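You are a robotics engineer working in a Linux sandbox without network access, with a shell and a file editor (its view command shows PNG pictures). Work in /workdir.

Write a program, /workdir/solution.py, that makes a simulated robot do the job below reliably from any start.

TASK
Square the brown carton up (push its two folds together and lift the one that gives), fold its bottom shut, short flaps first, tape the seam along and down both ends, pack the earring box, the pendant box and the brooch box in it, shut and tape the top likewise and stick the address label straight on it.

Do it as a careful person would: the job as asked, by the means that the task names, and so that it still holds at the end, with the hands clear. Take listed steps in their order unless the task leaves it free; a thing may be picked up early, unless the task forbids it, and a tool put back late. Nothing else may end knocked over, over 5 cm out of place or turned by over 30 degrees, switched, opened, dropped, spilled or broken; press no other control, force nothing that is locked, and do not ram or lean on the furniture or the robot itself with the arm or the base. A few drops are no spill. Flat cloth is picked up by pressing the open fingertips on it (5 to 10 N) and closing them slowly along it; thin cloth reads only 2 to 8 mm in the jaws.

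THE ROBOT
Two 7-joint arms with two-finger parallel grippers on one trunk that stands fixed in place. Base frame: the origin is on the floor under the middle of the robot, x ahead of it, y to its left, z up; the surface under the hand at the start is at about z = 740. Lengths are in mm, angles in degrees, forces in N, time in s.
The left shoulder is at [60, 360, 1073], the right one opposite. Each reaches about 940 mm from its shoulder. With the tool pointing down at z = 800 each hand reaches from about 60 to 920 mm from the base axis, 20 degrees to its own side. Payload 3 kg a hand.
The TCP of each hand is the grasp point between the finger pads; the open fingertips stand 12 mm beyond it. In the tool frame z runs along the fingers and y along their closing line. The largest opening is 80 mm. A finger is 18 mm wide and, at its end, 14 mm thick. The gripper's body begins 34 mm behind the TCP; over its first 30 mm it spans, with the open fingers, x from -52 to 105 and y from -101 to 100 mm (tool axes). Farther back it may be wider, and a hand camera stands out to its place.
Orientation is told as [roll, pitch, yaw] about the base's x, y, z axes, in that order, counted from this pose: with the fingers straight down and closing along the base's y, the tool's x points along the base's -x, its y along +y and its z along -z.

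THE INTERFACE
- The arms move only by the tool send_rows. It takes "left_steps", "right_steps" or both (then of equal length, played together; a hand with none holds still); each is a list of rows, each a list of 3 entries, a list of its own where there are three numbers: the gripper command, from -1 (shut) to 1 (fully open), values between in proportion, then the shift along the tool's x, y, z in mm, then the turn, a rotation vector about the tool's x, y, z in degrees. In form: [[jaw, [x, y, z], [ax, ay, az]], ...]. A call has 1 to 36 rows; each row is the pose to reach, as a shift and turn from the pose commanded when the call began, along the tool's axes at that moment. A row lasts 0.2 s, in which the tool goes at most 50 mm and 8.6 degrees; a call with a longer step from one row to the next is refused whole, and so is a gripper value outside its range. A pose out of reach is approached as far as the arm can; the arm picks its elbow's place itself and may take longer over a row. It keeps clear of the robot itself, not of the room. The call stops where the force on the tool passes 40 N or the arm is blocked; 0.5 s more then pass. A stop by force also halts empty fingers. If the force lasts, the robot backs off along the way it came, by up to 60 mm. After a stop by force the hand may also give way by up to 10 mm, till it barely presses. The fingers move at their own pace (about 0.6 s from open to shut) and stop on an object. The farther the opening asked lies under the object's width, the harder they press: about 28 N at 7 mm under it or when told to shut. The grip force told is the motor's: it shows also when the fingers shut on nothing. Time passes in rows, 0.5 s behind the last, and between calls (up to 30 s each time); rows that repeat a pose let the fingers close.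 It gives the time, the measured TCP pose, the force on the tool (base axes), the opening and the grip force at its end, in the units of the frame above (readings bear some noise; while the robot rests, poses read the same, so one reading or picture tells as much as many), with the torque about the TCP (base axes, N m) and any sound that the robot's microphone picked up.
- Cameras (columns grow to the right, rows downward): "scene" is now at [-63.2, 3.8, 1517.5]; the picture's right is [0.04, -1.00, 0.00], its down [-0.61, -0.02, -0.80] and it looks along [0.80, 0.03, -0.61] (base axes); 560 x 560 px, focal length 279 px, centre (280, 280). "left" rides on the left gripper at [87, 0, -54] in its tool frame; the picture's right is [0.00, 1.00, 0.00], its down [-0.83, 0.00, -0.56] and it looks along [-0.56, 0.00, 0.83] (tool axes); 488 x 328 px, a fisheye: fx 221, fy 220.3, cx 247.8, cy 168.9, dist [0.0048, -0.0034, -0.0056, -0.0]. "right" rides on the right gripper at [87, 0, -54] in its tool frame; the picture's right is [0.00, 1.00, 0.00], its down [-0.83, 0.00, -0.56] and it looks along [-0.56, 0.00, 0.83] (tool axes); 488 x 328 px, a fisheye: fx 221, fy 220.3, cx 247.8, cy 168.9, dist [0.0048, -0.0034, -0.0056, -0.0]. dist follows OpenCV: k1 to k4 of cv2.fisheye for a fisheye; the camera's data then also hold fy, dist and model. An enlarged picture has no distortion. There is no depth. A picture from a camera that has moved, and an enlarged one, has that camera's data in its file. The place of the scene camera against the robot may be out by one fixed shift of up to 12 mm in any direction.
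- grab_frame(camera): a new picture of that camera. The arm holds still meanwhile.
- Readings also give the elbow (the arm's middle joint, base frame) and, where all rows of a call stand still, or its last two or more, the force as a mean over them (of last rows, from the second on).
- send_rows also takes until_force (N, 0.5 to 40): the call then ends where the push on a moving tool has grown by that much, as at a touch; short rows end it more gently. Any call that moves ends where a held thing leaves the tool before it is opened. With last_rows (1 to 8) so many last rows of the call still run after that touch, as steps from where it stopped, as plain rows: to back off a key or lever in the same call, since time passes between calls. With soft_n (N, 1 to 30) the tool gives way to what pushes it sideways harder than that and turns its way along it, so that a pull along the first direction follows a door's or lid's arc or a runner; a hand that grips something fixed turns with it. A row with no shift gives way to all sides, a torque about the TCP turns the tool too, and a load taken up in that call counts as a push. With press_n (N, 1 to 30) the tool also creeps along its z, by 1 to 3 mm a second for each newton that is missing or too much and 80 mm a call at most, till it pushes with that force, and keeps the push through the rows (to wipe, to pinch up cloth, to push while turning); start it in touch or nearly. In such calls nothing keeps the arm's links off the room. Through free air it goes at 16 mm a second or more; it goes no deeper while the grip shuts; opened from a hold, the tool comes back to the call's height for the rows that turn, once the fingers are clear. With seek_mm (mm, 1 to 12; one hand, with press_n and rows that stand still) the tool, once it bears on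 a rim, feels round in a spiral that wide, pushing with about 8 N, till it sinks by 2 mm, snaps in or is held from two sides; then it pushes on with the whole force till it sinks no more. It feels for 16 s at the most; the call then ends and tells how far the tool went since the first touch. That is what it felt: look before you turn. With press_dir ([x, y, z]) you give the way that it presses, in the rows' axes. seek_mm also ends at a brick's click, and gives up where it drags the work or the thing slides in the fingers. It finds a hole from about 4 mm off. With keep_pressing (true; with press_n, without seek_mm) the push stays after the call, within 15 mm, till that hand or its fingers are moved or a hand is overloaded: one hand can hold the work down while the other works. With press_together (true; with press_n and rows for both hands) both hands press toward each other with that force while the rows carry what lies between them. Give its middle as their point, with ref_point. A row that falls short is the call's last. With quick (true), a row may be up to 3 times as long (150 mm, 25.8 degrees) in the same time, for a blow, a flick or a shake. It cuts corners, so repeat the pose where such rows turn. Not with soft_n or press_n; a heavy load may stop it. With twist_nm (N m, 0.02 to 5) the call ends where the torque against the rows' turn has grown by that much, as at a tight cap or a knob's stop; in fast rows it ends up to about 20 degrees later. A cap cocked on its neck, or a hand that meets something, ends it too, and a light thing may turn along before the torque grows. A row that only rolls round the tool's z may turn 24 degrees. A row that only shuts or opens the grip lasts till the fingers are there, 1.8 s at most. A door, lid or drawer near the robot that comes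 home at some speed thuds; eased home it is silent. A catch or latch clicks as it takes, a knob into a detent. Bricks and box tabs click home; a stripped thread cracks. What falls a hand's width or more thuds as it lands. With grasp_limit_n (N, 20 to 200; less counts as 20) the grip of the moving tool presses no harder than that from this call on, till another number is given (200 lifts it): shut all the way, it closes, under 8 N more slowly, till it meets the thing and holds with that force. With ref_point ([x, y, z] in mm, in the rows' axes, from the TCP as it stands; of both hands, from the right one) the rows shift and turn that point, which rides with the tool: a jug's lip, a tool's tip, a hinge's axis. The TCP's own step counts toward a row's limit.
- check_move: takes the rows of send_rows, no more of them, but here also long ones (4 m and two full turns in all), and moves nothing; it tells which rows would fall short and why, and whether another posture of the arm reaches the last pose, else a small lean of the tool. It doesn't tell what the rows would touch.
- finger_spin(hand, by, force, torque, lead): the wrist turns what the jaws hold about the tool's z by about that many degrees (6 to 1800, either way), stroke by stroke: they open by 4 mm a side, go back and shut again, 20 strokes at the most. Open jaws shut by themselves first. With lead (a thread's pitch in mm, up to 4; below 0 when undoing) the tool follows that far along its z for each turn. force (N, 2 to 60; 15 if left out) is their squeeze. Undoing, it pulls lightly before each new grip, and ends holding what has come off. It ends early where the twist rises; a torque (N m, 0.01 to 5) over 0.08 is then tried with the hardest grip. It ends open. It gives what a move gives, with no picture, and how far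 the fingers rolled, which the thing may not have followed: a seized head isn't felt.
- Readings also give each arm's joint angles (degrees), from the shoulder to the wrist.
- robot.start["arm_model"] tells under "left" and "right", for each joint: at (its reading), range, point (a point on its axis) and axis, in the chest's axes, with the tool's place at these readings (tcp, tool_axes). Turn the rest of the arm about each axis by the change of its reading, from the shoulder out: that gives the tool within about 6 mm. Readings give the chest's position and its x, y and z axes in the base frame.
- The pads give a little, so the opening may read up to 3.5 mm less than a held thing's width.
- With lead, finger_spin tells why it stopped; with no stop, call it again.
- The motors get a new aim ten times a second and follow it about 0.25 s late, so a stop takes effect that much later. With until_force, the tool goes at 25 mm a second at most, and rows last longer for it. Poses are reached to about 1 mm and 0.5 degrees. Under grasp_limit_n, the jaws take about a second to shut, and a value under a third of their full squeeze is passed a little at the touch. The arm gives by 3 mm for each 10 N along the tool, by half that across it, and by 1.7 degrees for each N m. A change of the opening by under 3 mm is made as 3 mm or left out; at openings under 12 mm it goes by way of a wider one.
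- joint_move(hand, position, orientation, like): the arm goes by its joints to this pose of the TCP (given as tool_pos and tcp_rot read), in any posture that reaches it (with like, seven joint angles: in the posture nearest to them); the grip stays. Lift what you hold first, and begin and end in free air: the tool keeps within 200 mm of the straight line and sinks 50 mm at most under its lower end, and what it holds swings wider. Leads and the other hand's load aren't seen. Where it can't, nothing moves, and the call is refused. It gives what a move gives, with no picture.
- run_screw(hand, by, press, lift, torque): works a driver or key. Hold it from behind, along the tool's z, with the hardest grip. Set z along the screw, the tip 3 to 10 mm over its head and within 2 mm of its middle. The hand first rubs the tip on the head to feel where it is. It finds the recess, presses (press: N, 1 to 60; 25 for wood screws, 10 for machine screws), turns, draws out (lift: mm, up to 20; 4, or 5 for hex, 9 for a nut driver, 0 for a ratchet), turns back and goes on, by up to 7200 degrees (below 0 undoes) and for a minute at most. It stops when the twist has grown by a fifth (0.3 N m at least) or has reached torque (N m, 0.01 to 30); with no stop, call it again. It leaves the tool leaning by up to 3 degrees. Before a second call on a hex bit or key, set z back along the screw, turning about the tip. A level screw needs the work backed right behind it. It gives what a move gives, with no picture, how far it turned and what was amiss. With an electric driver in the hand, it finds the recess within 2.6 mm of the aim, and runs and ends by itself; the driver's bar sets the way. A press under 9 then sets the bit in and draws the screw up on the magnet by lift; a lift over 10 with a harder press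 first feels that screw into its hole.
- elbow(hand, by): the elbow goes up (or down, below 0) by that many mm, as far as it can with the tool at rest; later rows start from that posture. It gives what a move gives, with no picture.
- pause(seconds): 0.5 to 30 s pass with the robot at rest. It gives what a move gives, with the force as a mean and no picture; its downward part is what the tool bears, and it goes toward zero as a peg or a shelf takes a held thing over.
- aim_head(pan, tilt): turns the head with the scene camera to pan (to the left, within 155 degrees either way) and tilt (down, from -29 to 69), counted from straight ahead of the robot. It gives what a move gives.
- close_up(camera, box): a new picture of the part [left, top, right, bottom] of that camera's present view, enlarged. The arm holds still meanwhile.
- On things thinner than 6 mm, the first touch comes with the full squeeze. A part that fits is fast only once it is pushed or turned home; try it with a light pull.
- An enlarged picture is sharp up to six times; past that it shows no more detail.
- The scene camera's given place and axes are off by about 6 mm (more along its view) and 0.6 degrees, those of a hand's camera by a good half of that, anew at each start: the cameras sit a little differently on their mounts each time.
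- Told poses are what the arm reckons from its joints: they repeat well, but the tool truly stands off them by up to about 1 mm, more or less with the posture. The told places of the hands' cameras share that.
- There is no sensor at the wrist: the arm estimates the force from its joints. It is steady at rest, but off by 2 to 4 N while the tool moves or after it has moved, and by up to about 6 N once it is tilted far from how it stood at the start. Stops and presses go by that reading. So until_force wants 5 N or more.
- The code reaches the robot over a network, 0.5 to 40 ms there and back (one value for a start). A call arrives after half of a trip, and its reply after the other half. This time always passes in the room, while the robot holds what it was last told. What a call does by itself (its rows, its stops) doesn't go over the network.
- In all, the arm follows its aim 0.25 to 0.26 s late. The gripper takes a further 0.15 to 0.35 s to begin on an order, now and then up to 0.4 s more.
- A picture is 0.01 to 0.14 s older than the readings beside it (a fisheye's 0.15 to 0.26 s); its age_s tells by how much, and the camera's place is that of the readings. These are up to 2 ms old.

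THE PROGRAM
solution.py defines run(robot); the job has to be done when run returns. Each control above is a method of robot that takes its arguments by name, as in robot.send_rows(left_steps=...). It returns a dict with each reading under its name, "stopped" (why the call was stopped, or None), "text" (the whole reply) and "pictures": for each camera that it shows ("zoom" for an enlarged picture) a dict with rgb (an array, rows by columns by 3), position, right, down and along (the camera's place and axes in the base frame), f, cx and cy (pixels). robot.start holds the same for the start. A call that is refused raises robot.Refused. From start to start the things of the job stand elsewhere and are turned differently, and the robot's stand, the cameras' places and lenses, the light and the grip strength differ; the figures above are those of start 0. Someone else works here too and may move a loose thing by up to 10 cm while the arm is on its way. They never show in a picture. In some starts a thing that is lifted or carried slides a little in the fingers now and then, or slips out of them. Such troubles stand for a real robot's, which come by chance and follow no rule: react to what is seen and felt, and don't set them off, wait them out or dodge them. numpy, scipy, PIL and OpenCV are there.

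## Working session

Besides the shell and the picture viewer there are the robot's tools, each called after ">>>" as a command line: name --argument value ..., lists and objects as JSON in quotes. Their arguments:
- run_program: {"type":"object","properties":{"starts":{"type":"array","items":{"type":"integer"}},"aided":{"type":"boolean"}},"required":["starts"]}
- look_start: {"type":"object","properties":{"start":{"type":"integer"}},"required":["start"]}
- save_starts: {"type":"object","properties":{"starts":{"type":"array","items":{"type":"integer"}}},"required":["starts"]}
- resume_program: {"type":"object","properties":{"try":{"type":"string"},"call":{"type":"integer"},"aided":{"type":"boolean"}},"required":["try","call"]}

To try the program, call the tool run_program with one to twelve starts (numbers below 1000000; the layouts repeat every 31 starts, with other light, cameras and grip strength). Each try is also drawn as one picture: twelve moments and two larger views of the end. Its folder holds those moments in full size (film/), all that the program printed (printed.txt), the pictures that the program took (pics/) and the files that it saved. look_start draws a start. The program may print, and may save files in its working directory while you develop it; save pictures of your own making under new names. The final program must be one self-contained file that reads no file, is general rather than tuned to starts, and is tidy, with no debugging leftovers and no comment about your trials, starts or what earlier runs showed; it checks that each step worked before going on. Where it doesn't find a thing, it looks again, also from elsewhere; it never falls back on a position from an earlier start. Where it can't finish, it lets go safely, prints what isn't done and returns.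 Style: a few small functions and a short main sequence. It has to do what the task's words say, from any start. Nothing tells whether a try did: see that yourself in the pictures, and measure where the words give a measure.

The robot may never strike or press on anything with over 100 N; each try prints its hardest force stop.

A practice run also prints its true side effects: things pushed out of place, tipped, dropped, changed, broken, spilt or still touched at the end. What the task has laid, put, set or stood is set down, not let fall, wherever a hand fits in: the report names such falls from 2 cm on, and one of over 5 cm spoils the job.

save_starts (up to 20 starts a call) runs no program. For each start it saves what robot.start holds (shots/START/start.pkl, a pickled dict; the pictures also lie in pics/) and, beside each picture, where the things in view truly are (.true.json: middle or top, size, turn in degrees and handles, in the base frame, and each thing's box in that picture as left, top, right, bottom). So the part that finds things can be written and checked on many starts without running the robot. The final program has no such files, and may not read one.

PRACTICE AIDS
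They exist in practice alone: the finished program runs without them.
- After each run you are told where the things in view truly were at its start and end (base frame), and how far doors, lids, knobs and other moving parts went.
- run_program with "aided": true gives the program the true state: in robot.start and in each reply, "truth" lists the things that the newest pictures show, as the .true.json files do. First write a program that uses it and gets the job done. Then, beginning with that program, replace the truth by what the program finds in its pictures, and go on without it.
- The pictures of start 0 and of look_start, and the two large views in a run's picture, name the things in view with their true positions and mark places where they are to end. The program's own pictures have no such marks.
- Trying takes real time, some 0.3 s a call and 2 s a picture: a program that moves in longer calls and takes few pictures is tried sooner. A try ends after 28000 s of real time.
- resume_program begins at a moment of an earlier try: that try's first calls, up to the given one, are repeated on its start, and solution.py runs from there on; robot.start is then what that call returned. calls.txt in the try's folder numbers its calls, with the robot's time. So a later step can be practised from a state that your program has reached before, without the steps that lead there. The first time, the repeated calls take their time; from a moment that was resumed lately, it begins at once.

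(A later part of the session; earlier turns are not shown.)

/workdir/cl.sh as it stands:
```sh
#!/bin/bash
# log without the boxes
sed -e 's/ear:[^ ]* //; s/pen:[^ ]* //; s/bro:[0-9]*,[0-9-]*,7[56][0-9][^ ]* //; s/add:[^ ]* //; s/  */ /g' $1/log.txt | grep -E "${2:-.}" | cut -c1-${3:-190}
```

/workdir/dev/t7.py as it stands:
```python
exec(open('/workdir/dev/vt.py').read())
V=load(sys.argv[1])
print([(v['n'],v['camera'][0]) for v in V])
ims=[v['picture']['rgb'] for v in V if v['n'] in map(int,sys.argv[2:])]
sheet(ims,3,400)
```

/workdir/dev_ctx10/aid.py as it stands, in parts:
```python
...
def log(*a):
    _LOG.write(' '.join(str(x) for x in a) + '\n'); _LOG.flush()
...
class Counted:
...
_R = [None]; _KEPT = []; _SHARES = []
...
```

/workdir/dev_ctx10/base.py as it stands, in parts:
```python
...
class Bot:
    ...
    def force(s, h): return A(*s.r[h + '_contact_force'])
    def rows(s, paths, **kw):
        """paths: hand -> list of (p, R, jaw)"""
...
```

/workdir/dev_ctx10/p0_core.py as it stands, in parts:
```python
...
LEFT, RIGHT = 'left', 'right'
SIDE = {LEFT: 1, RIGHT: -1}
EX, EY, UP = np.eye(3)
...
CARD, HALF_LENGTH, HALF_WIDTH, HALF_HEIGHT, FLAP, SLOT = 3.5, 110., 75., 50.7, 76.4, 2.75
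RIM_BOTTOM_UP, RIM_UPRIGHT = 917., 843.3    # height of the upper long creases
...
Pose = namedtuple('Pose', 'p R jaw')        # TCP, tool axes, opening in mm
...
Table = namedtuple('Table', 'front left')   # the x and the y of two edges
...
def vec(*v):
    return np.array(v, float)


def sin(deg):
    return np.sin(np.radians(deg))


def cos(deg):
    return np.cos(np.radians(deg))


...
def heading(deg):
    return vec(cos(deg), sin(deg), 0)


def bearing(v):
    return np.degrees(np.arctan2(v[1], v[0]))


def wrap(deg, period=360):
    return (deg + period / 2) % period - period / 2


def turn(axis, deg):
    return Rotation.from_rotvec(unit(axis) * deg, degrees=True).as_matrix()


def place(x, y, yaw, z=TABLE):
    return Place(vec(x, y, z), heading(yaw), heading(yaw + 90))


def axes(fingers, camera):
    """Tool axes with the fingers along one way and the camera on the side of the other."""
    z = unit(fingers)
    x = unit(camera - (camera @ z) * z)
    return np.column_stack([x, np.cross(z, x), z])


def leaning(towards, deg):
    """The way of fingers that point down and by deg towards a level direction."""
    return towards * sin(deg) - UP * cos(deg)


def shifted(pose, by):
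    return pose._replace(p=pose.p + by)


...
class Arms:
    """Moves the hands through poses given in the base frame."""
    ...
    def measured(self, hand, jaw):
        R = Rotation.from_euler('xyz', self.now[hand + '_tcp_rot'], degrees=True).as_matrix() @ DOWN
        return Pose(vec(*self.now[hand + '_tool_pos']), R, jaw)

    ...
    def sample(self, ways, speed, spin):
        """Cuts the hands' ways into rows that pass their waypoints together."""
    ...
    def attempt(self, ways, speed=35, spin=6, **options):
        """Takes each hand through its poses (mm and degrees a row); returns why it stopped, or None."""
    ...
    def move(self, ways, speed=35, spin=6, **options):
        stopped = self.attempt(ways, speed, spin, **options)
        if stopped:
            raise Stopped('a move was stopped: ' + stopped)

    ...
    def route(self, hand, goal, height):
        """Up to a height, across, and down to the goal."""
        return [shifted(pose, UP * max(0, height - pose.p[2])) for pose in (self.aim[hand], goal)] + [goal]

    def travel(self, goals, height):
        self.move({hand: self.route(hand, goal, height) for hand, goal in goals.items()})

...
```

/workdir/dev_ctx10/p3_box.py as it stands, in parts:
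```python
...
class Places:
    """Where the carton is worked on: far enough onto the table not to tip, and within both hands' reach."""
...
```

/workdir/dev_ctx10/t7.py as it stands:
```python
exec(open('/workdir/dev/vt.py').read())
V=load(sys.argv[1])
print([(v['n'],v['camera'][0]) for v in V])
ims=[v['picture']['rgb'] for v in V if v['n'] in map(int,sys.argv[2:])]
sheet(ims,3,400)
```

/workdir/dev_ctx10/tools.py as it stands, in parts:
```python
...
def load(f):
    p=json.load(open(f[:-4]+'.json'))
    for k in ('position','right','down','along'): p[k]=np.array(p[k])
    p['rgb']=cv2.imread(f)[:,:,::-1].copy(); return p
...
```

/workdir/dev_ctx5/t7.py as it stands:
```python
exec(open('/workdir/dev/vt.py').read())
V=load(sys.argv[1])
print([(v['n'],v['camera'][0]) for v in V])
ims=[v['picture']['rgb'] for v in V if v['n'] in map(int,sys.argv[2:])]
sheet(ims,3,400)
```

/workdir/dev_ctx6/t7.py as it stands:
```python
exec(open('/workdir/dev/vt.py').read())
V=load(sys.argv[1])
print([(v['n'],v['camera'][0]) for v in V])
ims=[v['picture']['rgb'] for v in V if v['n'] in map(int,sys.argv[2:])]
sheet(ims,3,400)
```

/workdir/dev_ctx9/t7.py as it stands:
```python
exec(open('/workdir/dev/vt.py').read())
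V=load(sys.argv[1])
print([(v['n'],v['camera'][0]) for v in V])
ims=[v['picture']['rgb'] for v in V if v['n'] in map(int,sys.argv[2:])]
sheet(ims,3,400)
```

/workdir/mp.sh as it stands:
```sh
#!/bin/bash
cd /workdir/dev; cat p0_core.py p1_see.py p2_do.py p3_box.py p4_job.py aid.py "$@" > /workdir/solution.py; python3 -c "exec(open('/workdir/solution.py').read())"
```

View /workdir/m.png

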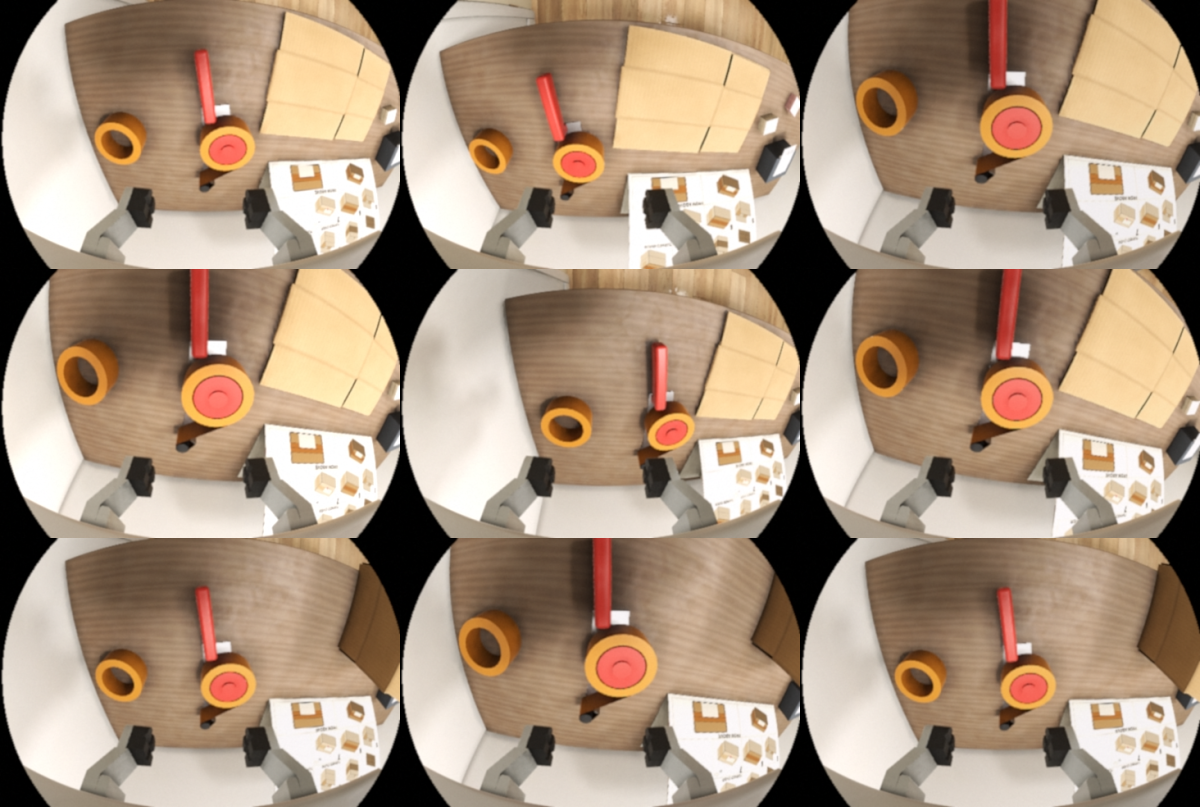

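```bash
cd /workdir && ./cl.sh runs/072_start117 "^#(10[5-9]|11[0-9]|12[0-9]|13[0-9]|14[0-9]) |see #1[0-4].*lying" 200 | sed -e 's/red:[^ ]* //' | cut -c1-130; echo; ./cl.sh runs/072_start113 "^#(14[0-9]|15[0-4]) |see #14.*lying" 200 | sed -e 's/red:[^ ]* //' | cut -c1-130; grep -h "break_creases:19" runs/072_*/log.txt runs/061_*/log.txt | cut -c1-70
```

```text
 see #105 s lying [ 630 -150 -91 2] 0.90 err [0.4 0.6 0.6]
#107 raise_fold:12 lF[0 0 1]w77 rF[-1 0 2]w80 Lw=2 bro:630,-151,742/-92/0 
#108 raise_fold:13 lF[0 0 -1]w77 rF[-1 0 2]w80 Lw=2 bro:630,-151,742/-92/0 
#109 raise_fold:14 lF[-3 23 5]w78 rF[2 -25 1]w80 Lw=2 bro:631,-151,742/-92/0 
#111 raise_fold:15 lF[1 3 10]w77 rF[0 -3 2]w80 Lw=78 bro:631,-150,747/-92/2 
#112 raise_fold:16 lF[0 -1 11]w80 rF[1 1 1]w80 Lw=25 bro:631,-151,746/-91/2 
#113 raise_fold:17 lF[0 -1 3]w80 rF[1 0 1]w80 Lw=25 bro:631,-151,742/-91/0 
#114 park:3 lF[0 0 0]w80 rF[1 1 1]w80 bro:631,-151,742/-91/0 
 see #115 s lying [ 632 -150 -91 25] 0.80 err [ 0.7 0.7 -0. ]
#116 break_creases:17 lF[-1 0 2]w80 rF[0 1 1]w35 Lw=25 bro:631,-151,742/-91/0 
#117 break_creases:18 lF[0 0 2]w80 rF[0 2 2]w35 Lw=23 bro:631,-151,742/-91/0 
#118 break_creases:19 lF[0 4 6]w80 rF[0 -2 3]w36 Lw=60 bro:633,-141,748/-91/3 STOP stopped in row 21 (left hand): the force on the
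#120 grip:5 lF[-1 5 7]w80 rF[0 -2 3]w36 Lw=60 bro:633,-141,748/-91/3 
#121 let_go:6 lF[0 -1 5]w80 rF[1 1 1]w36 Lw=42 bro:719,265,756/83/0 
#122 grip:5 lF[0 -1 5]w80 rF[1 1 1]w48 Lw=41 bro:719,265,756/83/0 
#123 let_go:6 lF[0 0 5]w80 rF[2 3 1]w48 Lw=24 bro:633,-108,742/-91/0 
#124 park:3 lF[0 1 0]w80 rF[0 1 0]w78 bro:633,-108,742/-91/0 
#126 park:3 lF[0 1 1]w80 rF[1 1 2]w78 bro:633,-108,742/-91/0 
 see #127 s lying [ 633 -107 -91 25] 0.78 err [-0.1 0.9 0.3]
#128 break_creases:17 lF[-2 0 3]w80 rF[0 3 1]w36 Lw=24 bro:633,-108,742/-91/0 
#129 break_creases:18 lF[-2 -1 6]w80 rF[0 1 2]w36 Lw=23 bro:633,-108,742/-91/0 
#130 break_creases:19 lF[-2 7 6]w80 rF[2 -5 4]w37 Lw=55 bro:719,265,756/83/0 STOP stopped in row 21 (left hand): the force on the 
#132 grip:5 lF[-1 6 6]w80 rF[0 -4 3]w38 Lw=56 bro:719,265,756/83/0 
#134 let_go:6 lF[0 -1 5]w80 rF[1 1 2]w36 Lw=35 bro:719,265,756/83/0 
#135 grip:5 lF[0 -1 4]w80 rF[2 1 1]w48 Lw=35 bro:719,265,756/83/0 
#136 let_go:6 lF[0 -1 4]w80 rF[1 2 0]w48 Lw=22 bro:635,-64,742/-91/0 
#137 park:3 lF[-1 0 -1]w80 rF[2 0 2]w78 bro:635,-64,742/-91/0 
#140 park:3 lF[-2 1 -2]w80 rF[2 2 1]w78 bro:635,-64,742/-91/0 
 see #141 s lying [635 -63 -91 23] 0.79 err [0. 0.7 0.5]
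#142 break_creases:17 lF[0 -2 3]w80 rF[1 1 1]w36 Lw=22 bro:635,-64,742/-91/0 
#143 break_creases:18 lF[0 0 2]w80 rF[1 1 1]w36 Lw=21 bro:635,-64,742/-91/0 
#144 break_creases:19 lF[1 6 7]w80 rF[0 -2 6]w37 Lw=78 bro:637,-61,742/-90/0 
#145 break_creases:20 lF[2 5 7]w80 rF[0 -3 12]w37 Lw=84 bro:636,-61,742/-90/0 
#146 break_creases:24 lF[2 5 7]w80 rF[-2 -2 18]w37 Lw=84 bro:636,-62,742/-90/0 
#147 break_creases:24 lF[2 5 7]w80 rF[-3 -3 23]w38 Lw=84 bro:636,-62,742/-90/0 
#148 break_creases:24 lF[2 5 7]w80 rF[-3 -3 23]w38 Lw=84 bro:636,-62,742/-90/0 
#149 break_creases:25 lF[0 -2 5]w80 rF[-2 -2 23]w38 Lw=84 bro:637,-61,742/-90/0 

#140 park:3 lF[1 0 -2]w79 rF[0 1 0]w80 bro:624,-176,742/-90/0 
 see #141 s lying [ 626 -176 -90 26] 0.79 err [2.2 0.3 0.5]
#142 break_creases:17 lF[5 1 0]w79 rF[-3 1 0]w35 Lw=26 bro:624,-176,742/-90/0 
#143 break_creases:18 lF[4 0 5]w79 rF[-4 0 0]w35 Lw=25 bro:624,-176,742/-90/0 
#144 break_creases:19 lF[2 10 -4]w79 rF[-4 -4 4]w37 Lw=79 bro:625,-177,742/-89/0 
#145 break_creases:20 lF[1 9 -3]w79 rF[-4 -3 6]w38 Lw=85 bro:625,-177,742/-89/0 
#146 break_creases:24 lF[2 8 -4]w79 rF[-6 -4 14]w38 Lw=85 bro:625,-177,742/-89/0 
#147 break_creases:24 lF[2 8 -4]w79 rF[-8 -4 21]w39 Lw=85 bro:625,-177,742/-89/0 
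#148 break_creases:24 lF[2 8 -4]w79 rF[-9 -4 22]w39 Lw=85 bro:625,-177,742/-89/0 
#149 break_creases:25 lF[0 4 -3]w79 rF[-8 -3 22]w39 Lw=86 bro:625,-177,742/-89/0 
#150 break_creases:26 lF[0 3 -1]w79 rF[-5 -2 22]w39 Lw=86 bro:625,-177,742/-89/0 
#151 break_creases:28 lF[0 2 -2]w79 rF[-6 -1 22]w41 Lw=94 bro:625,-177,742/-89/0 
#152 break_creases:28 lF[0 2 -2]w79 rF[-1 2 14]w38 Lw=105 bro:625,-177,742/-89/0 
#154 break_creases:28 lF[0 3 -3]w79 rF[-2 5 13]w37 Lw=116 bro:625,-176,742/-89/0 
#127 break_creases:19 lF[1 3 -3]w80 rF[3 -5 4]w37 Lw=79 bro:677,-90,74
#88 break_creases:19 lF[0 -1 3]w78 rF[-1 -7 9]w37 Lw=82 bro:628,-185,7
#127 break_creases:19 lF[-1 9 -2]w79 rF[-1 -6 0]w38 Lw=77 bro:627,-150
#183 break_creases:19 lF[2 6 -2]w78 rF[-2 -5 2]w38 Lw=77 bro:625,-178,
#141 break_creases:19 lF[-1 4 1]w80 rF[1 -6 5]w36 Lw=79 bro:629,-142,7
#94 break_creases:19 lF[0 8 -2]w80 rF[-1 -4 4]w37 Lw=77 bro:629,-123,7
#144 break_creases:19 lF[2 10 -4]w79 rF[-4 -4 4]w37 Lw=79 bro:625,-177
#146 break_creases:19 lF[-4 12 4]w80 rF[-1 -6 9]w37 Lw=79 bro:628,-178
#230 break_creases:19 lF[-1 5 1]w79 rF[0 -5 5]w35 Lw=79 bro:678,-136,7
#118 break_creases:19 lF[0 4 6]w80 rF[0 -2 3]w36 Lw=60 bro:633,-141,74
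#130 break_creases:19 lF[-2 7 6]w80 rF[2 -5 4]w37 Lw=55 bro:635,-98,75
#144 break_creases:19 lF[1 6 7]w80 rF[0 -2 6]w37 Lw=78 bro:637,-61,742
#196 break_creases:19 lF[0 5 0]w78 rF[-1 -6 4]w35 Lw=78 bro:677,-133,7
#116 break_creases:19 lF[0 5 -1]w78 rF[2 -8 2]w37 Lw=78 bro:627,-148,7
#126 break_creases:19 lF[4 6 -2]w80 rF[4 -8 7]w38 Lw=81 bro:627,-174,7
#186 break_creases:19 lF[0 6 -1]w80 rF[0 -3 6]w39 Lw=81 bro:630,-168,7
#441 break_creases:19 lF[-2 8 -3]w80 rF[1 -7 6]w38 Lw=82 bro:624,-161,
#184 break_creases:19 lF[1 7 0]w80 rF[-1 -5 4]w38 Lw=81 bro:625,-173,7
#180 break_creases:19 lF[-1 12 30]w79 rF[-2 -6 4]w35 Lw=80 bro:678,-11
#172 break_creases:19 lF[1 9 8]w78 rF[-2 -8 9]w35 Lw=81 bro:627,-85,74
#98 break_creases:19 lF[1 6 4]w78 rF[0 -5 4]w37 Lw=82 bro:628,-168,742
#167 break_creases:19 lF[0 7 -1]w80 rF[1 -4 3]w37 Lw=82 bro:675,-111,7
#129 break_creases:19 lF[-1 6 1]w78 rF[1 -8 2]w38 Lw=82 bro:628,-170,7
#146 break_creases:19 lF[-4 2 0]w79 rF[-1 -6 6]w38 Lw=81 bro:620,-172,
#130 break_creases:19 lF[-1 8 3]w80 rF[-1 -8 7]w36 Lw=83 bro:627,-102,
#142 break_creases:19 lF[-1 5 0]w79 rF[-1 -3 3]w37 Lw=83 bro:629,-177,
```

```bash
cd /workdir && python3 dev/t7.py runs/072_start117 115 119 127 131 139 161 | tail -1 | cut -c1-500
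```

```text
[(2, 's'), (5, 'r'), (8, 'r'), (11, 'r'), (15, 'l'), (18, 'l'), (20, 's'), (21, 's'), (22, 's'), (25, 'r'), (28, 'r'), (30, 's'), (31, 's'), (72, 'l'), (83, 's'), (84, 's'), (87, 'l'), (98, 's'), (99, 's'), (105, 's'), (106, 's'), (115, 's'), (119, 's'), (127, 's'), (131, 's'), (141, 's'), (161, 's'), (162, 's'), (171, 's'), (179, 's'), (187, 's'), (194, 's'), (197, 'r'), (200, 'r'), (206, 's'), (234, 's'), (236, 's'), (237, 's'), (253, 's'), (259, 's'), (260, 's'), (268, 's'), (269, 's'), (273,
```

View /workdir/m.png

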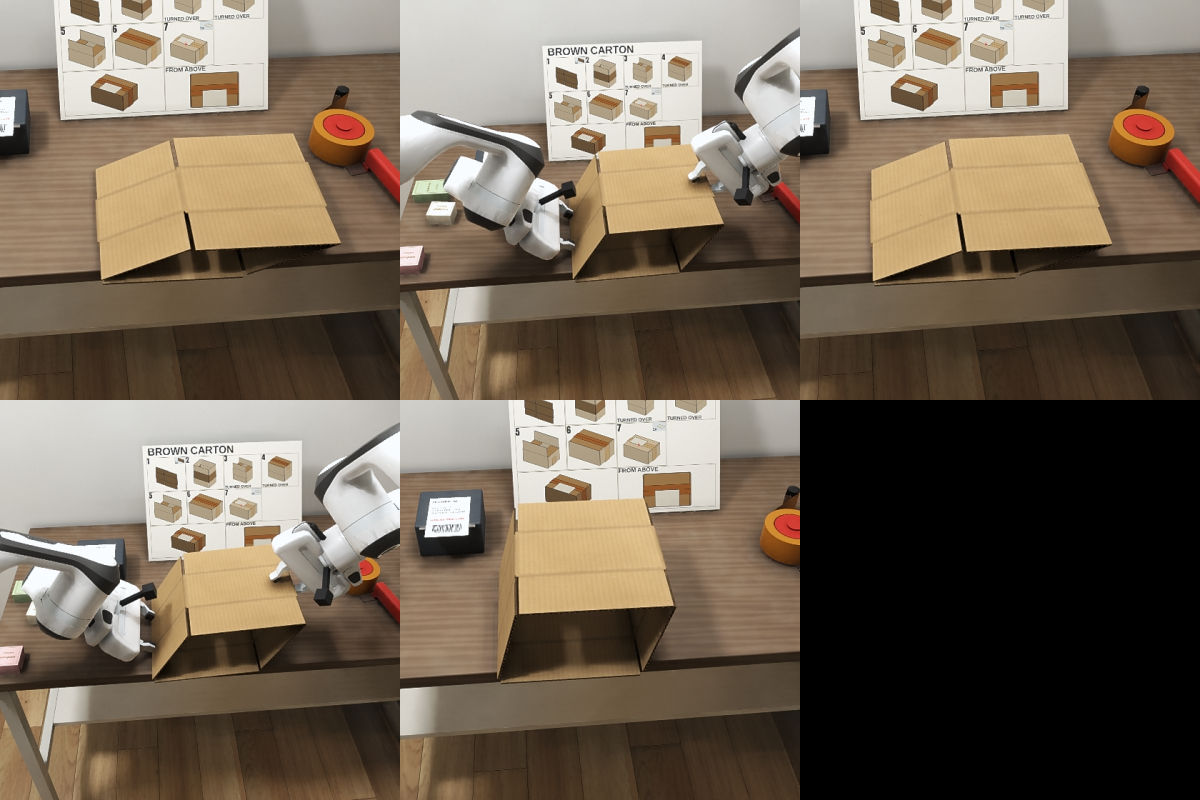

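```bash
cd /workdir && cat dev/e32.py | head -30; cat > dev/e34.py <<'E'

def run(robot):
    R = _R[0] = Counted(robot); arms = Arms(R)
    arms.aim = {h: arms.measured(h, 80) for h in SIDE}
    def why(hand, way):
        path = arms.sample({hand: way}, 70, 16)[hand]
        t = R.check_move(**{hand + '_steps': arms.rows(hand, path[::-int(np.ceil(len(path) / 36))][::-1])})['text']
        return 'ok' if 'every row is in reach' in t else re.sub(r'\s+', ' ', t)[:150]
    def sw(carton, flaps, goal):
        sides = [-carton.Y, carton.X, carton.Y, -carton.X]
        across = int(abs(goal.X[1]) > .7)
        n = max((across, across + 2), key=lambda n: sides[n] @ heading(135))
        along = UP * cos(flaps[n]) - sides[n] * sin(flaps[n])
        crease = carton.O + sides[n] * ((HALF_WIDTH, HALF_LENGTH)[across] + CARD / 2) - UP * 3.9 * across
        pinch = Pose(crease + along * 66, axes(-along, np.cross(sides[n], UP)), 44)
        way = arms.route(LEFT, shifted(pinch, along * 45), carton.O[2] + 120) + [pinch]
        angle = wrap(bearing(-goal.X if across else goal.Y) - bearing(sides[n]))
        for k in np.arange(1, 13) / 12:
            Q, middle = turn(UP, angle * k), carton.O + (goal.O - carton.O) * k
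            way.append(Pose(middle + Q @ (pinch.p - carton.O), Q @ pinch.R, 0))
        return why(LEFT, way)
    for front, gy in ((532, -520), (532, -680), (586, -450), (586, -520), (586, -600)):
        P = Places(Table(front, 360), place(700, gy, 5))
        for lean in (55, 47, 40, 30, 20):
            log(front, gy, lean, sw(P.packing, [-lean, 88, -lean, 88], P.ahead(RIM_UPRIGHT)))
    # the left stop
    O, X, Y = place(632, -150, -91)
    def stop(angle, push=-25, up=0):
        lean = np.clip(angle - 22, 20, 58)
        Rr = axes(leaning(X, lean), X)
        height = 2 + max(18 * sin(lean), 61 * sin(lean) - 46 * cos(lean) + 5)
        return Pose(O + X * (-HALF_LENGTH + push) + UP * (height + up) - Rr @ vec(9, 0, 12), Rr, 80)
    arms.travel({LEFT: stop(25, up=30)}, 0)
    for a in (25, 50, 60, 70, 75, 80):
        arms.move({LEFT: stop(a, up=12)}, 8, 4)
        log('angle', a, 'joints', arms.now['left_joint angles'], 'elbow', arms.now['left_elbow'])
        f0 = arms.force(LEFT)[2]
        for up in range(8, -11, -2):
            if arms.attempt({LEFT: [stop(a, up=up)] * 2}, 3): break
            log('   up', up, arms.force(LEFT), arms.now['left_ft_torque'], (arms.measured(LEFT, 80).p - arms.aim[LEFT].p))
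            if arms.force(LEFT)[2] - f0 > 9: break
        arms.move({LEFT: stop(a, up=12)}, 8, 4)
E
./mp.sh e34.py
```

```text
def setup(robot):
    _R[0] = r = Counted(robot)
    r.start = {**robot.pause(seconds=.5), 'pictures': robot.grab_frame(camera='scene')['pictures']}
    job = Job(r); arms, eyes = job.arms, job.eyes
    for e, v in zip(eyes.errors.values(), ([-8.9, -1.5, -3.5, 0.3, -0.0, -0.1], [0.8, -1.2, -1.3, 0.1, -0.1, -0.3], [0.8, -1.2, 1.9, 0.3, 0.0, 0.1])): e[:] = v
    job.carton = place(632, -174, -5, RIM_BOTTOM_UP); job.angles = [45, 90, 44, 90]
    return job, arms, eyes, r
def run(robot):
    job, arms, eyes, r = setup(robot)
    def seam(arms, carton):
        gun = partial(gun_at, carton); T = -10
        arms.move({RIGHT: [gun(60, 20, 0, -200), gun(134, 0, T, -110), gun(134, -42, T)]}, 25)
        def rep(*at):
            arms.attempt({RIGHT: [gun(*at)] * 4}, 4)
            g = truth(r.last)['red tape gun']
            print(at, arms.force(RIGHT), np.round(vec(*arms.now['right_ft_torque']) * 100), arms.width(RIGHT), g['centre'], g['tilt'], [l for l in arms.now['text'].split('\n') if 'heard' in l])
        for x in range(132, 95, -3): rep(x, -42, T)
        for z in range(-36, -5, 6): rep(106, z, T)
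        raise Failed
    globals()['tape_seam'] = seam
    try: job.tape()
    except Failed: pass
    finally: dump()
```

>>> resume_program --try "072_start117" --call 115 --aided true

```text
start 117: the program ran to its end; ended at 261 s after 95 calls; force stops 1, the hardest at 40 N; side effects: none; picture: runs/073_start117/film.png
truly, at the start (base frame, mm): brown carton middle [705.0, -98.0, 742.0], turned -88.0 degrees; earring box middle [574.0, 87.0, 755.0], turned -161.0 degrees; brown carton inside top [661.0, -99.0, 818.0], turned -88.0 degrees; pendant box middle [704.0, 83.0, 754.0], turned 175.0 degrees; brooch box middle [719.0, 265.0, 756.0], turned 83.0 degrees; address label middle [840.0, 135.0, 815.0], turned -90.0 degrees; brown carton back bottom flap middle [621.0, -250.0, 751.0], turned to 0.0 degrees (shut 90.0, open 0.0); brown carton back wall middle [710.0, -247.0, 751.0], turned to 178.0 degrees (shut 90.0, open 0.0); brown carton front bottom flap middle [616.0, -100.0, 742.0], turned to 0.0 degrees (shut 90.0, open 0.0); brown carton left bottom flap middle [619.0, -65.0, 748.0], turned to 0.0 degrees (shut 90.0, open 0.0); brown carton back top flap middle [798.0, -245.0, 751.0], turned to 0.0 degrees (shut 90.0, open 0.0); brown carton left wall middle [704.0, -63.0, 748.0], turned to 2.0 degrees (shut 90.0, open 0.0); brown carton front top flap middle [794.0, -95.0, 742.0], turned to 0.0 degrees (shut 90.0, open 0.0); brown carton left top flap middle [789.0, -60.0, 748.0], turned to 0.0 degrees (shut 90.0, open 0.0); red tape gun middle [749.0, -521.0, 769.0], turned 10.0 degrees
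truly, at the end (base frame, mm): brown carton middle [631.0, -151.0, 742.0], turned -91.0 degrees; earring box middle [583.0, 312.0, 755.0], turned 89.0 degrees; brown carton inside top [586.0, -150.0, 818.0], turned -91.0 degrees; pendant box middle [803.0, 301.0, 754.0], turned 0.0 degrees; brooch box middle [719.0, 265.0, 756.0], turned 83.0 degrees; address label middle [840.0, 135.0, 815.0], turned -90.0 degrees; brown carton left wall middle [632.0, -108.0, 777.0], turned to 25.2 degrees (shut 90.0, open 0.0); brown carton left top flap middle [717.0, -110.0, 777.0], turned to 0.0 degrees (shut 90.0, open 0.0); brown carton left bottom flap middle [547.0, -106.0, 777.0], turned to 0.0 degrees (shut 90.0, open 0.0); brown carton front bottom flap middle [542.0, -149.0, 742.0], turned to 0.1 degrees (shut 90.0, open 0.0); label feeder middle [866.0, 135.0, 777.0], turned -90.0 degrees; brown carton back wall middle [628.0, -287.0, 809.0], turned to 154.8 degrees (shut 90.0, open 0.0); brown carton back top flap middle [716.0, -289.0, 809.0], turned to 0.0 degrees (shut 90.0, open 0.0); brown carton back bottom flap middle [539.0, -284.0, 809.0], turned to 0.0 degrees (shut 90.0, open 0.0); brown carton right bottom flap middle [542.0, -328.0, 774.0], turned to -0.0 degrees (shut 90.0, open 0.0); brown carton right wall middle [626.0, -330.0, 774.0], turned to 25.2 degrees (shut 90.0, open 0.0)
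truly, parts that move: brown carton back bottom flap turns from 90 (shut) to 0 (open) degrees: 0 at the start, 0 to 0 on the way, 0 at the end; brown carton back wall turns from 90 (shut) to 0 (open) degrees: 178 at the start, 101.7 to 178 on the way, 154.8 at the end; brown carton front bottom flap turns from 90 (shut) to 0 (open) degrees: 0 at the start, 0 to 0.1 on the way, 0.1 at the end; brown carton left bottom flap turns from 90 (shut) to 0 (open) degrees: 0 at the start, 0 to 0 on the way, 0 at the end; brown carton back top flap turns from 90 (shut) to 0 (open) degrees: 0 at the start, 0 to 0 on the way, 0 at the end; brown carton left wall turns from 90 (shut) to 0 (open) degrees: 2 at the start, 2 to 78.3 on the way, 25.2 at the end; brown carton front top flap turns from 90 (shut) to 0 (open) degrees: 0 at the start, 0 to 0.1 on the way, 0.1 at the end; brown carton left top flap turns from 90 (shut) to 0 (open) degrees: 0 at the start, 0 to 0 on the way, 0 at the end
```

```bash
cd /workdir && grep -v "^#" runs/073_start117/log.txt | cut -c1-200; grep STOP runs/073_start117/log.txt | cut -c1-80
```

```text
532 -520 55 left hand would fall short: row 25 (row 25: joint 7 at its end (1 is at the shoulder); short by 2.0 mm and 33.0 degrees; another posture of the arm re
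532 -520 47 left hand would fall short: row 25 (row 25: joint 7 at its end (1 is at the shoulder); short by 2.0 mm and 38.0 degrees; another posture of the arm re
532 -520 40 left hand would fall short: row 25 (row 25: joint 7 at its end (1 is at the shoulder); short by 2.0 mm and 42.0 degrees; another posture of the arm re
532 -520 30 left hand would fall short: row 25 (row 25: joint 7 at its end (1 is at the shoulder); short by 3.0 mm and 47.0 degrees; another posture of the arm re
532 -520 20 left hand would fall short: row 25 (row 25: joint 7 at its end (1 is at the shoulder); short by 3.0 mm and 52.0 degrees; another posture of the arm re
532 -680 55 left hand would fall short: row 25 (row 25: joint 7 at its end (1 is at the shoulder); short by 3.0 mm and 40.0 degrees; another posture of the arm re
532 -680 47 left hand would fall short: row 25 (row 25: joint 7 at its end (1 is at the shoulder); short by 3.0 mm and 45.0 degrees; another posture of the arm re
532 -680 40 left hand would fall short: row 25 (row 25: joint 7 at its end (1 is at the shoulder); short by 3.0 mm and 48.0 degrees; another posture of the arm re
532 -680 30 left hand would fall short: row 25 (row 25: joint 7 at its end (1 is at the shoulder); short by 3.0 mm and 54.0 degrees; another posture of the arm re
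532 -680 20 left hand would fall short: row 25 (row 25: joint 7 at its end (1 is at the shoulder); short by 3.0 mm and 59.0 degrees; another posture of the arm re
586 -450 55 left hand would fall short: row 14, 15, 16, 17, 18, 19, 20, 21, 22, 23, 24 (row 14: joint 6 at its end (1 is at the shoulder); short by 7.0 mm and 4.0
586 -450 47 left hand would fall short: row 23, 24 (row 23: joint 7 at its end (1 is at the shoulder); short by 2.0 mm and 35.0 degrees; another posture of the ar
586 -450 40 left hand would fall short: row 23, 24 (row 23: joint 7 at its end (1 is at the shoulder); short by 2.0 mm and 38.0 degrees; another posture of the ar
586 -450 30 left hand would fall short: row 23, 24 (row 23: joint 7 at its end (1 is at the shoulder); short by 3.0 mm and 42.0 degrees; another posture of the ar
586 -450 20 left hand would fall short: row 23, 24 (row 23: joint 7 at its end (1 is at the shoulder); short by 3.0 mm and 46.0 degrees; another posture of the ar
586 -520 55 left hand would fall short: row 15, 16, 17, 18, 19, 20, 21, 22, 23, 24 (row 15: joint 6 at its end (1 is at the shoulder); short by 16.0 mm and 11.0 d
586 -520 47 left hand would fall short: row 23, 24 (row 23: joint 7 at its end (1 is at the shoulder); short by 3.0 mm and 43.0 degrees; another posture of the ar
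586 -520 40 left hand would fall short: row 23, 24 (row 23: joint 7 at its end (1 is at the shoulder); short by 3.0 mm and 47.0 degrees; another posture of the ar
586 -520 30 left hand would fall short: row 23, 24 (row 23: joint 7 at its end (1 is at the shoulder); short by 3.0 mm and 51.0 degrees; another posture of the ar
586 -520 20 left hand would fall short: row 23, 24 (row 23: joint 7 at its end (1 is at the shoulder); short by 3.0 mm and 54.0 degrees; another posture of the ar
586 -600 55 left hand would fall short: row 15, 16, 17, 18, 19, 20, 21, 22, 23, 24 (row 15: joint 6 at its end (1 is at the shoulder); short by 16.0 mm and 11.0 d
586 -600 47 left hand would fall short: row 23, 24 (row 23: joint 7 at its end (1 is at the shoulder); short by 3.0 mm and 43.0 degrees; another posture of the ar
586 -600 40 left hand would fall short: row 23, 24 (row 23: joint 7 at its end (1 is at the shoulder); short by 3.0 mm and 47.0 degrees; another posture of the ar
586 -600 30 left hand would fall short: row 23, 24 (row 23: joint 7 at its end (1 is at the shoulder); short by 3.0 mm and 51.0 degrees; another posture of the ar
586 -600 20 left hand would fall short: row 23, 24 (row 23: joint 7 at its end (1 is at the shoulder); short by 3.0 mm and 55.0 degrees; another posture of the ar
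angle 25 joints [23.2, 45.9, 8.4, 100.7, 26.8, 26.7, 94.0] elbow [316.1, 236.9, 1234.0]
   up 8 [-0.8 -0.5  1. ] [0.07, 0.02, 0.07] [-0.3 -1.5  1.2]
   up 6 [-0.2 -0.6  1. ] [0.25, 0.18, 0.03] [-0.4 -1.5  1.3]
   up 4 [ 0.1 -0.6  1.3] [0.33, 0.0, 0.06] [-0.2 -1.5  1.4]
   up 2 [ 0.2 -0.6  1.9] [0.15, 0.17, 0.05] [-0.4 -1.6  1.2]
   up 0 [ 0.5 -0.7  1.8] [0.06, 0.32, -0.09] [-0.4 -1.5  1.4]
   up -2 [ 0.  -0.1  1.5] [0.19, 0.12, -0.16] [-0.5 -1.5  1.4]
   up -4 [ 0.1 -0.2  4.1] [0.29, 0.08, -0.03] [-0.3 -1.5  2.3]
   up -6 [-1.8  0.7  8.4] [0.31, 0.11, -0.03] [-0.3 -1.5  4.3]
   up -8 [-3.6  1.3 12.4] [0.36, 0.15, -0.05] [-0.3 -1.5  6.3]
angle 50 joints [14.8, 46.9, 17.0, 102.0, 34.0, 24.3, 83.8] elbow [329.1, 264.1, 1231.0]
   up 8 [ 0.2 -0.4  2.8] [0.15, 0.07, -0.2] [-0.6 -1.9  1.3]
   up 6 [ 0.2 -0.6  2.5] [0.04, 0.11, 0.06] [-0.6 -1.7  1.4]
   up 4 [-0.3 -0.7  2.5] [0.15, -0.05, -0.04] [-0.5 -2.   1.1]
   up 2 [ 0.1 -0.8  2.5] [0.33, 0.03, -0.18] [-0.6 -2.2  1.3]
   up 0 [ 0.4 -0.6  2. ] [0.28, -0.06, -0.31] [-0.6 -1.9  1.2]
   up -2 [ 0.1 -0.9  1.9] [0.09, -0.1, 0.01] [-0.6 -1.9  1.2]
   up -4 [-1.3 -0.5  4.8] [0.14, -0.16, 0.06] [-0.6 -1.9  2.3]
   up -6 [-2.6  0.   8.1] [0.15, -0.1, 0.05] [-0.6 -1.9  4.3]
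   up -8 [-4.3  0.6 12.3] [0.16, -0.06, 0.04] [-0.6 -1.9  6.3]
angle 60 joints [4.2, 49.9, 27.4, 102.7, 42.2, 22.8, 70.8] elbow [344.9, 300.9, 1220.0]
   up 8 [-0.7 -0.5  3.7] [0.23, -0.07, 0.17] [-0.9 -1.5  1.3]
   up 6 [-0.4 -0.8  3.8] [0.24, -0.03, 0.15] [-0.8 -1.4  1. ]
   up 4 [-0.2 -0.9  4. ] [0.38, 0.09, 0.07] [-0.6 -1.4  1. ]
   up 2 [-0.8 -0.8  3.5] [0.35, 0.18, 0.1] [-0.9 -2.4  1.2]
   up 0 [-0.7 -0.2  3.5] [0.23, 0.0, 0.03] [-0.9 -2.4  1.1]
   up -2 [-1.1  0.2  3.7] [0.15, -0.13, 0.19] [-0.6 -2.6  0.7]
   up -4 [-1.4  0.1  5.7] [0.21, -0.18, 0.15] [-0.4 -2.6  2.3]
   up -6 [-3.   0.6 10.9] [0.23, -0.13, 0.14] [-0.4 -2.6  4.3]
   up -8 [-4.6  1.3 15.3] [0.23, -0.09, 0.18] [-0.4 -2.6  6.3]
angle 70 joints [-6.3, 54.4, 37.4, 103.0, 47.6, 23.3, 59.7] elbow [359.1, 343.0, 1204.1]
   up 8 [ 0.1 -0.6  5.3] [0.62, -0.07, -0.09] [-0.2 -1.9  1.6]
   up 6 [0.1 0.2 5.2] [0.53, -0.03, 0.02] [-0.4 -2.1  1.2]
   up 4 [ 0.1 -0.3  4.8] [0.42, 0.01, 0.08] [-0.2 -2.1  1. ]
   up 2 [ 0.2 -0.6  4.8] [0.43, 0.22, -0.14] [-0.4 -1.9  1. ]
   up 0 [-0.1 -0.6  5.2] [0.45, 0.1, -0.05] [-0.2 -2.   1.2]
   up -2 [-0.2 -0.5  5.3] [0.6, -0.03, -0.03] [-0.4 -1.8  1.3]
   up -4 [-0.4 -0.3  5.1] [0.44, 0.19, 0.0] [-0.2 -2.1  1.3]
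   up -6 [-0.6 -0.6  5.2] [0.54, -0.12, 0.1] [-0.2 -2.   1.1]
   up -8 [-0.3 -0.7  5.2] [0.65, 0.02, 0.05] [-0.2 -2.   1.1]
angle 75 joints [-10.4, 56.4, 41.0, 103.2, 50.5, 24.5, 54.9] elbow [362.0, 361.0, 1196.0]
   up 8 [-0.4 -0.1  5.9] [0.68, -0.09, -0.13] [-0.2 -0.2  0.1]
   up 6 [-0.8 -0.4  6.3] [0.57, 0.2, -0.04] [-0.2  0.  -0.1]
   up 4 [ 0.  -0.5  6.3] [0.59, -0.08, 0.05] [-0.3  0.   0. ]
   up 2 [ 0.2 -0.5  5.9] [0.62, 0.27, 0.02] [-0.2  0.  -0.2]
   up 0 [-0.1 -1.2  6.2] [0.63, 0.16, -0.08] [-0.2  0.  -0.1]
   up -2 [ 0.1 -0.6  6.1] [0.59, 0.15, -0.08] [-0.2 -0.1  0.1]
   up -4 [ 0.  -0.8  6.1] [0.54, 0.05, 0.0] [-0.3  0.1 -0.1]
   up -6 [-0.5 -0.7  5.7] [0.73, -0.11, 0.0] [-0.2 -0.2  0. ]
   up -8 [-0.8 -0.3  4.9] [0.61, 0.01, -0.07] [-0.3  0.2  0.1]
   up -10 [-0.7 -0.5  5.2] [0.57, 0.0, 0.09] [-0.3  0.   0.1]
angle 80 joints [-14.0, 58.7, 44.2, 103.1, 53.0, 26.0, 50.1] elbow [366.2, 377.0, 1186.2]
   up 8 [-0.1 -0.3  4.7] [0.51, 0.02, -0.28] [-0.5 -0.4 -0.2]
   up 6 [ 0.2 -0.7  4.3] [0.49, 0.08, -0.01] [-0.3 -0.7 -0.3]
   up 4 [ 0.1 -0.7  5.1] [0.75, 0.08, -0.02] [-0.4 -0.5 -0.2]
   up 2 [ 0.5 -1.   5.3] [0.77, 0.11, 0.0] [-0.3 -0.4 -0.2]
   up 0 [ 0.3 -1.1  5.5] [0.8, 0.12, 0.0] [-0.5 -0.3 -0.2]
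   up -2 [ 0.1 -1.1  5.4] [0.71, 0.03, -0.07] [-0.3 -0.3 -0.5]
   up -4 [ 0.2 -0.8  5.2] [0.61, 0.02, -0.03] [-0.4 -0.5 -0.5]
   up -6 [ 0.6 -0.8  5.3] [0.65, 0.18, -0.08] [-0.2 -0.4 -0.8]
   up -8 [ 0.5 -0.9  5.6] [0.62, 0.08, -0.14] [-0.1 -0.2 -0.1]
   up -10 [ 0.2 -1.1  6.2] [0.83, -0.01, 0.01] [ 0.1 -0.3 -0.4]
#70 run:37 lF[-2 1 8]w80 rF[0 0 3]w80 Lw=25 bro:631,-151,742/-91/0 ear:583,312,7
```

```bash
cd /workdir && grep STOP runs/073_start117/log.txt | sed -e 's/.*STOP//'; grep -h "break_creases:19.*STOP" runs/072_start117/log.txt | sed -e 's/.*STOP//'; grep -n "#6[6-9] \|#7[0-2] " runs/073_start117/log.txt | cut -c1-60; tail -40 runs/073_start117/calls.txt | head -20; grep -h "break_creases:19 lF\[-1 12 30" runs/0*/log.txt -l;  grep -l "break_creases.*STOP" runs/0*/log.txt
```

```text
 stopped in row 2 (left hand): the force on the tool passed its limit at 40 N (the readings are from after the stop); the commanded pose is now the measured one
 stopped in row 21 (left hand): the force on the tool passed its limit at 40 N (the readings are from after the stop); the commanded pose is now the measured one
 stopped in row 21 (left hand): the force on the tool passed its limit at 40 N (the readings are from after the stop); the commanded pose is now the measured one
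102:#66 run:37 lF[0 0 5]w80 rF[1 0 3]w80 Lw=25 bro:631,-151,
104:#67 run:37 lF[0 0 5]w80 rF[1 0 2]w80 Lw=25 bro:631,-151,
106:#68 run:37 lF[-1 -1 5]w80 rF[1 0 3]w80 Lw=25 bro:631,-15
108:#69 run:37 lF[0 -1 5]w80 rF[0 0 2]w80 Lw=25 bro:631,-151
110:#70 run:37 lF[-2 1 8]w80 rF[0 0 3]w80 Lw=25 bro:631,-151
111:#71 run:40 lF[-1 -1 5]w80 rF[0 0 3]w80 Lw=25 bro:631,-15
112:#72 run:33 lF[0 0 5]w80 rF[1 0 1]w80 Lw=25 bro:631,-151,
171 222.9 s send_rows
172 223.9 s send_rows
173 224.8 s send_rows
174 225.9 s send_rows
175 227.2 s send_rows
176 228.3 s send_rows
177 229.3 s send_rows
178 230.2 s send_rows
179 231.1 s send_rows
180 232.1 s send_rows
181 233.0 s send_rows
182 233.9 s send_rows
183 234.8 s send_rows
184 235.8 s send_rows
185 236.7 s send_rows
186 237.8 s send_rows
187 238.9 s send_rows
188 240.1 s send_rows
189 241.0 s send_rows
190 241.9 s send_rows
runs/061_start116/log.txt
runs/059_start49/log.txt
runs/060_start60/log.txt
runs/061_start97/log.txt
runs/072_start117/log.txt
```

```bash
cd /workdir && grep -h "break_creases.*STOP" runs/0*/log.txt | sed -e 's/bro:.*STOP//' | cut -c1-170; grep -h -A2 "break_creases:19 lF\[-1 12 30" runs/0*/log.txt | cut -c1-110; python3 - <<'E'
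import json,pickle
V=pickle.load(open('runs/072_start117/views.pkl','rb'))
import cv2,numpy as np
ims=[v['picture']['rgb'] for v in V if v['n'] in (119,131)]
cv2.imwrite('m.png',np.hstack([cv2.resize(i[130:400,0:270],None,fx=2.2,fy=2.2,interpolation=cv2.INTER_CUBIC) for i in ims])[:,:,::-1])
E
```

```text
#96 break_creases:18 lF[0 8 -1]w80 rF[-1 -5 1]w37 Lw=62  stopped in row 22 (left hand): the force on the tool passed its limit at 40 N (the readings are from after the st
#109 break_creases:18 lF[-1 8 0]w80 rF[-2 -6 1]w37 Lw=58  stopped in row 22 (left hand): the force on the tool passed its limit at 40 N (the readings are from after the s
#121 break_creases:18 lF[-1 5 1]w80 rF[-1 -2 0]w36 Lw=63  stopped in row 23 (left hand): the force on the tool passed its limit at 40 N (the readings are from after the s
#134 break_creases:18 lF[0 4 4]w80 rF[-1 -3 0]w36 Lw=41  stopped in row 19 (left hand): the force on the tool passed its limit at 44 N (the readings are from after the st
#144 break_creases:17 lF[-1 3 4]w80 rF[0 0 -1]w36 Lw=23  stopped in row 6 (left hand): the force on the tool passed its limit at 45 N (the readings are from after the sto
#1599 break_creases:17 lF[0 1 -2]w80 rF[-2 1 6]w36 Lw=25  stopped in row 5 (right hand): the force on the tool passed its limit at 40 N (the readings are from after the s
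#1609 break_creases:17 lF[-1 0 -2]w80 rF[-1 2 6]w36 Lw=25  stopped in row 5 (right hand): the force on the tool passed its limit at 40 N (the readings are from after the 
#1619 break_creases:17 lF[-2 0 -1]w80 rF[-2 1 4]w36 Lw=25  stopped in row 5 (right hand): the force on the tool passed its limit at 40 N (the readings are from after the 
#115 break_creases:18 lF[-1 8 -1]w80 rF[3 -11  2]w37 Lw=55  stopped in row 22 (left hand): the force on the tool passed its limit at 40 N (the readings are from after the
#118 break_creases:19 lF[0 4 6]w80 rF[0 -2 3]w36 Lw=60  stopped in row 21 (left hand): the force on the tool passed its limit at 40 N (the readings are from after the sto
#130 break_creases:19 lF[-2 7 6]w80 rF[2 -5 4]w37 Lw=55  stopped in row 21 (left hand): the force on the tool passed its limit at 40 N (the readings are from after the st
#180 break_creases:19 lF[-1 12 30]w79 rF[-2 -6 4]w35 Lw=80 bro:678,-116,742/-90/0 ear:675,41,755/152/0 pen:696
#181 break_creases:23 lF[0 12 29]w79 rF[-4 -6 11]w35 Lw=80 bro:678,-117,742/-90/0 ear:675,41,755/152/0 pen:696
#182 break_creases:23 lF[0 12 29]w79 rF[-3 -6 17]w36 Lw=80 bro:678,-117,742/-90/0 ear:675,41,755/152/0 pen:696
```

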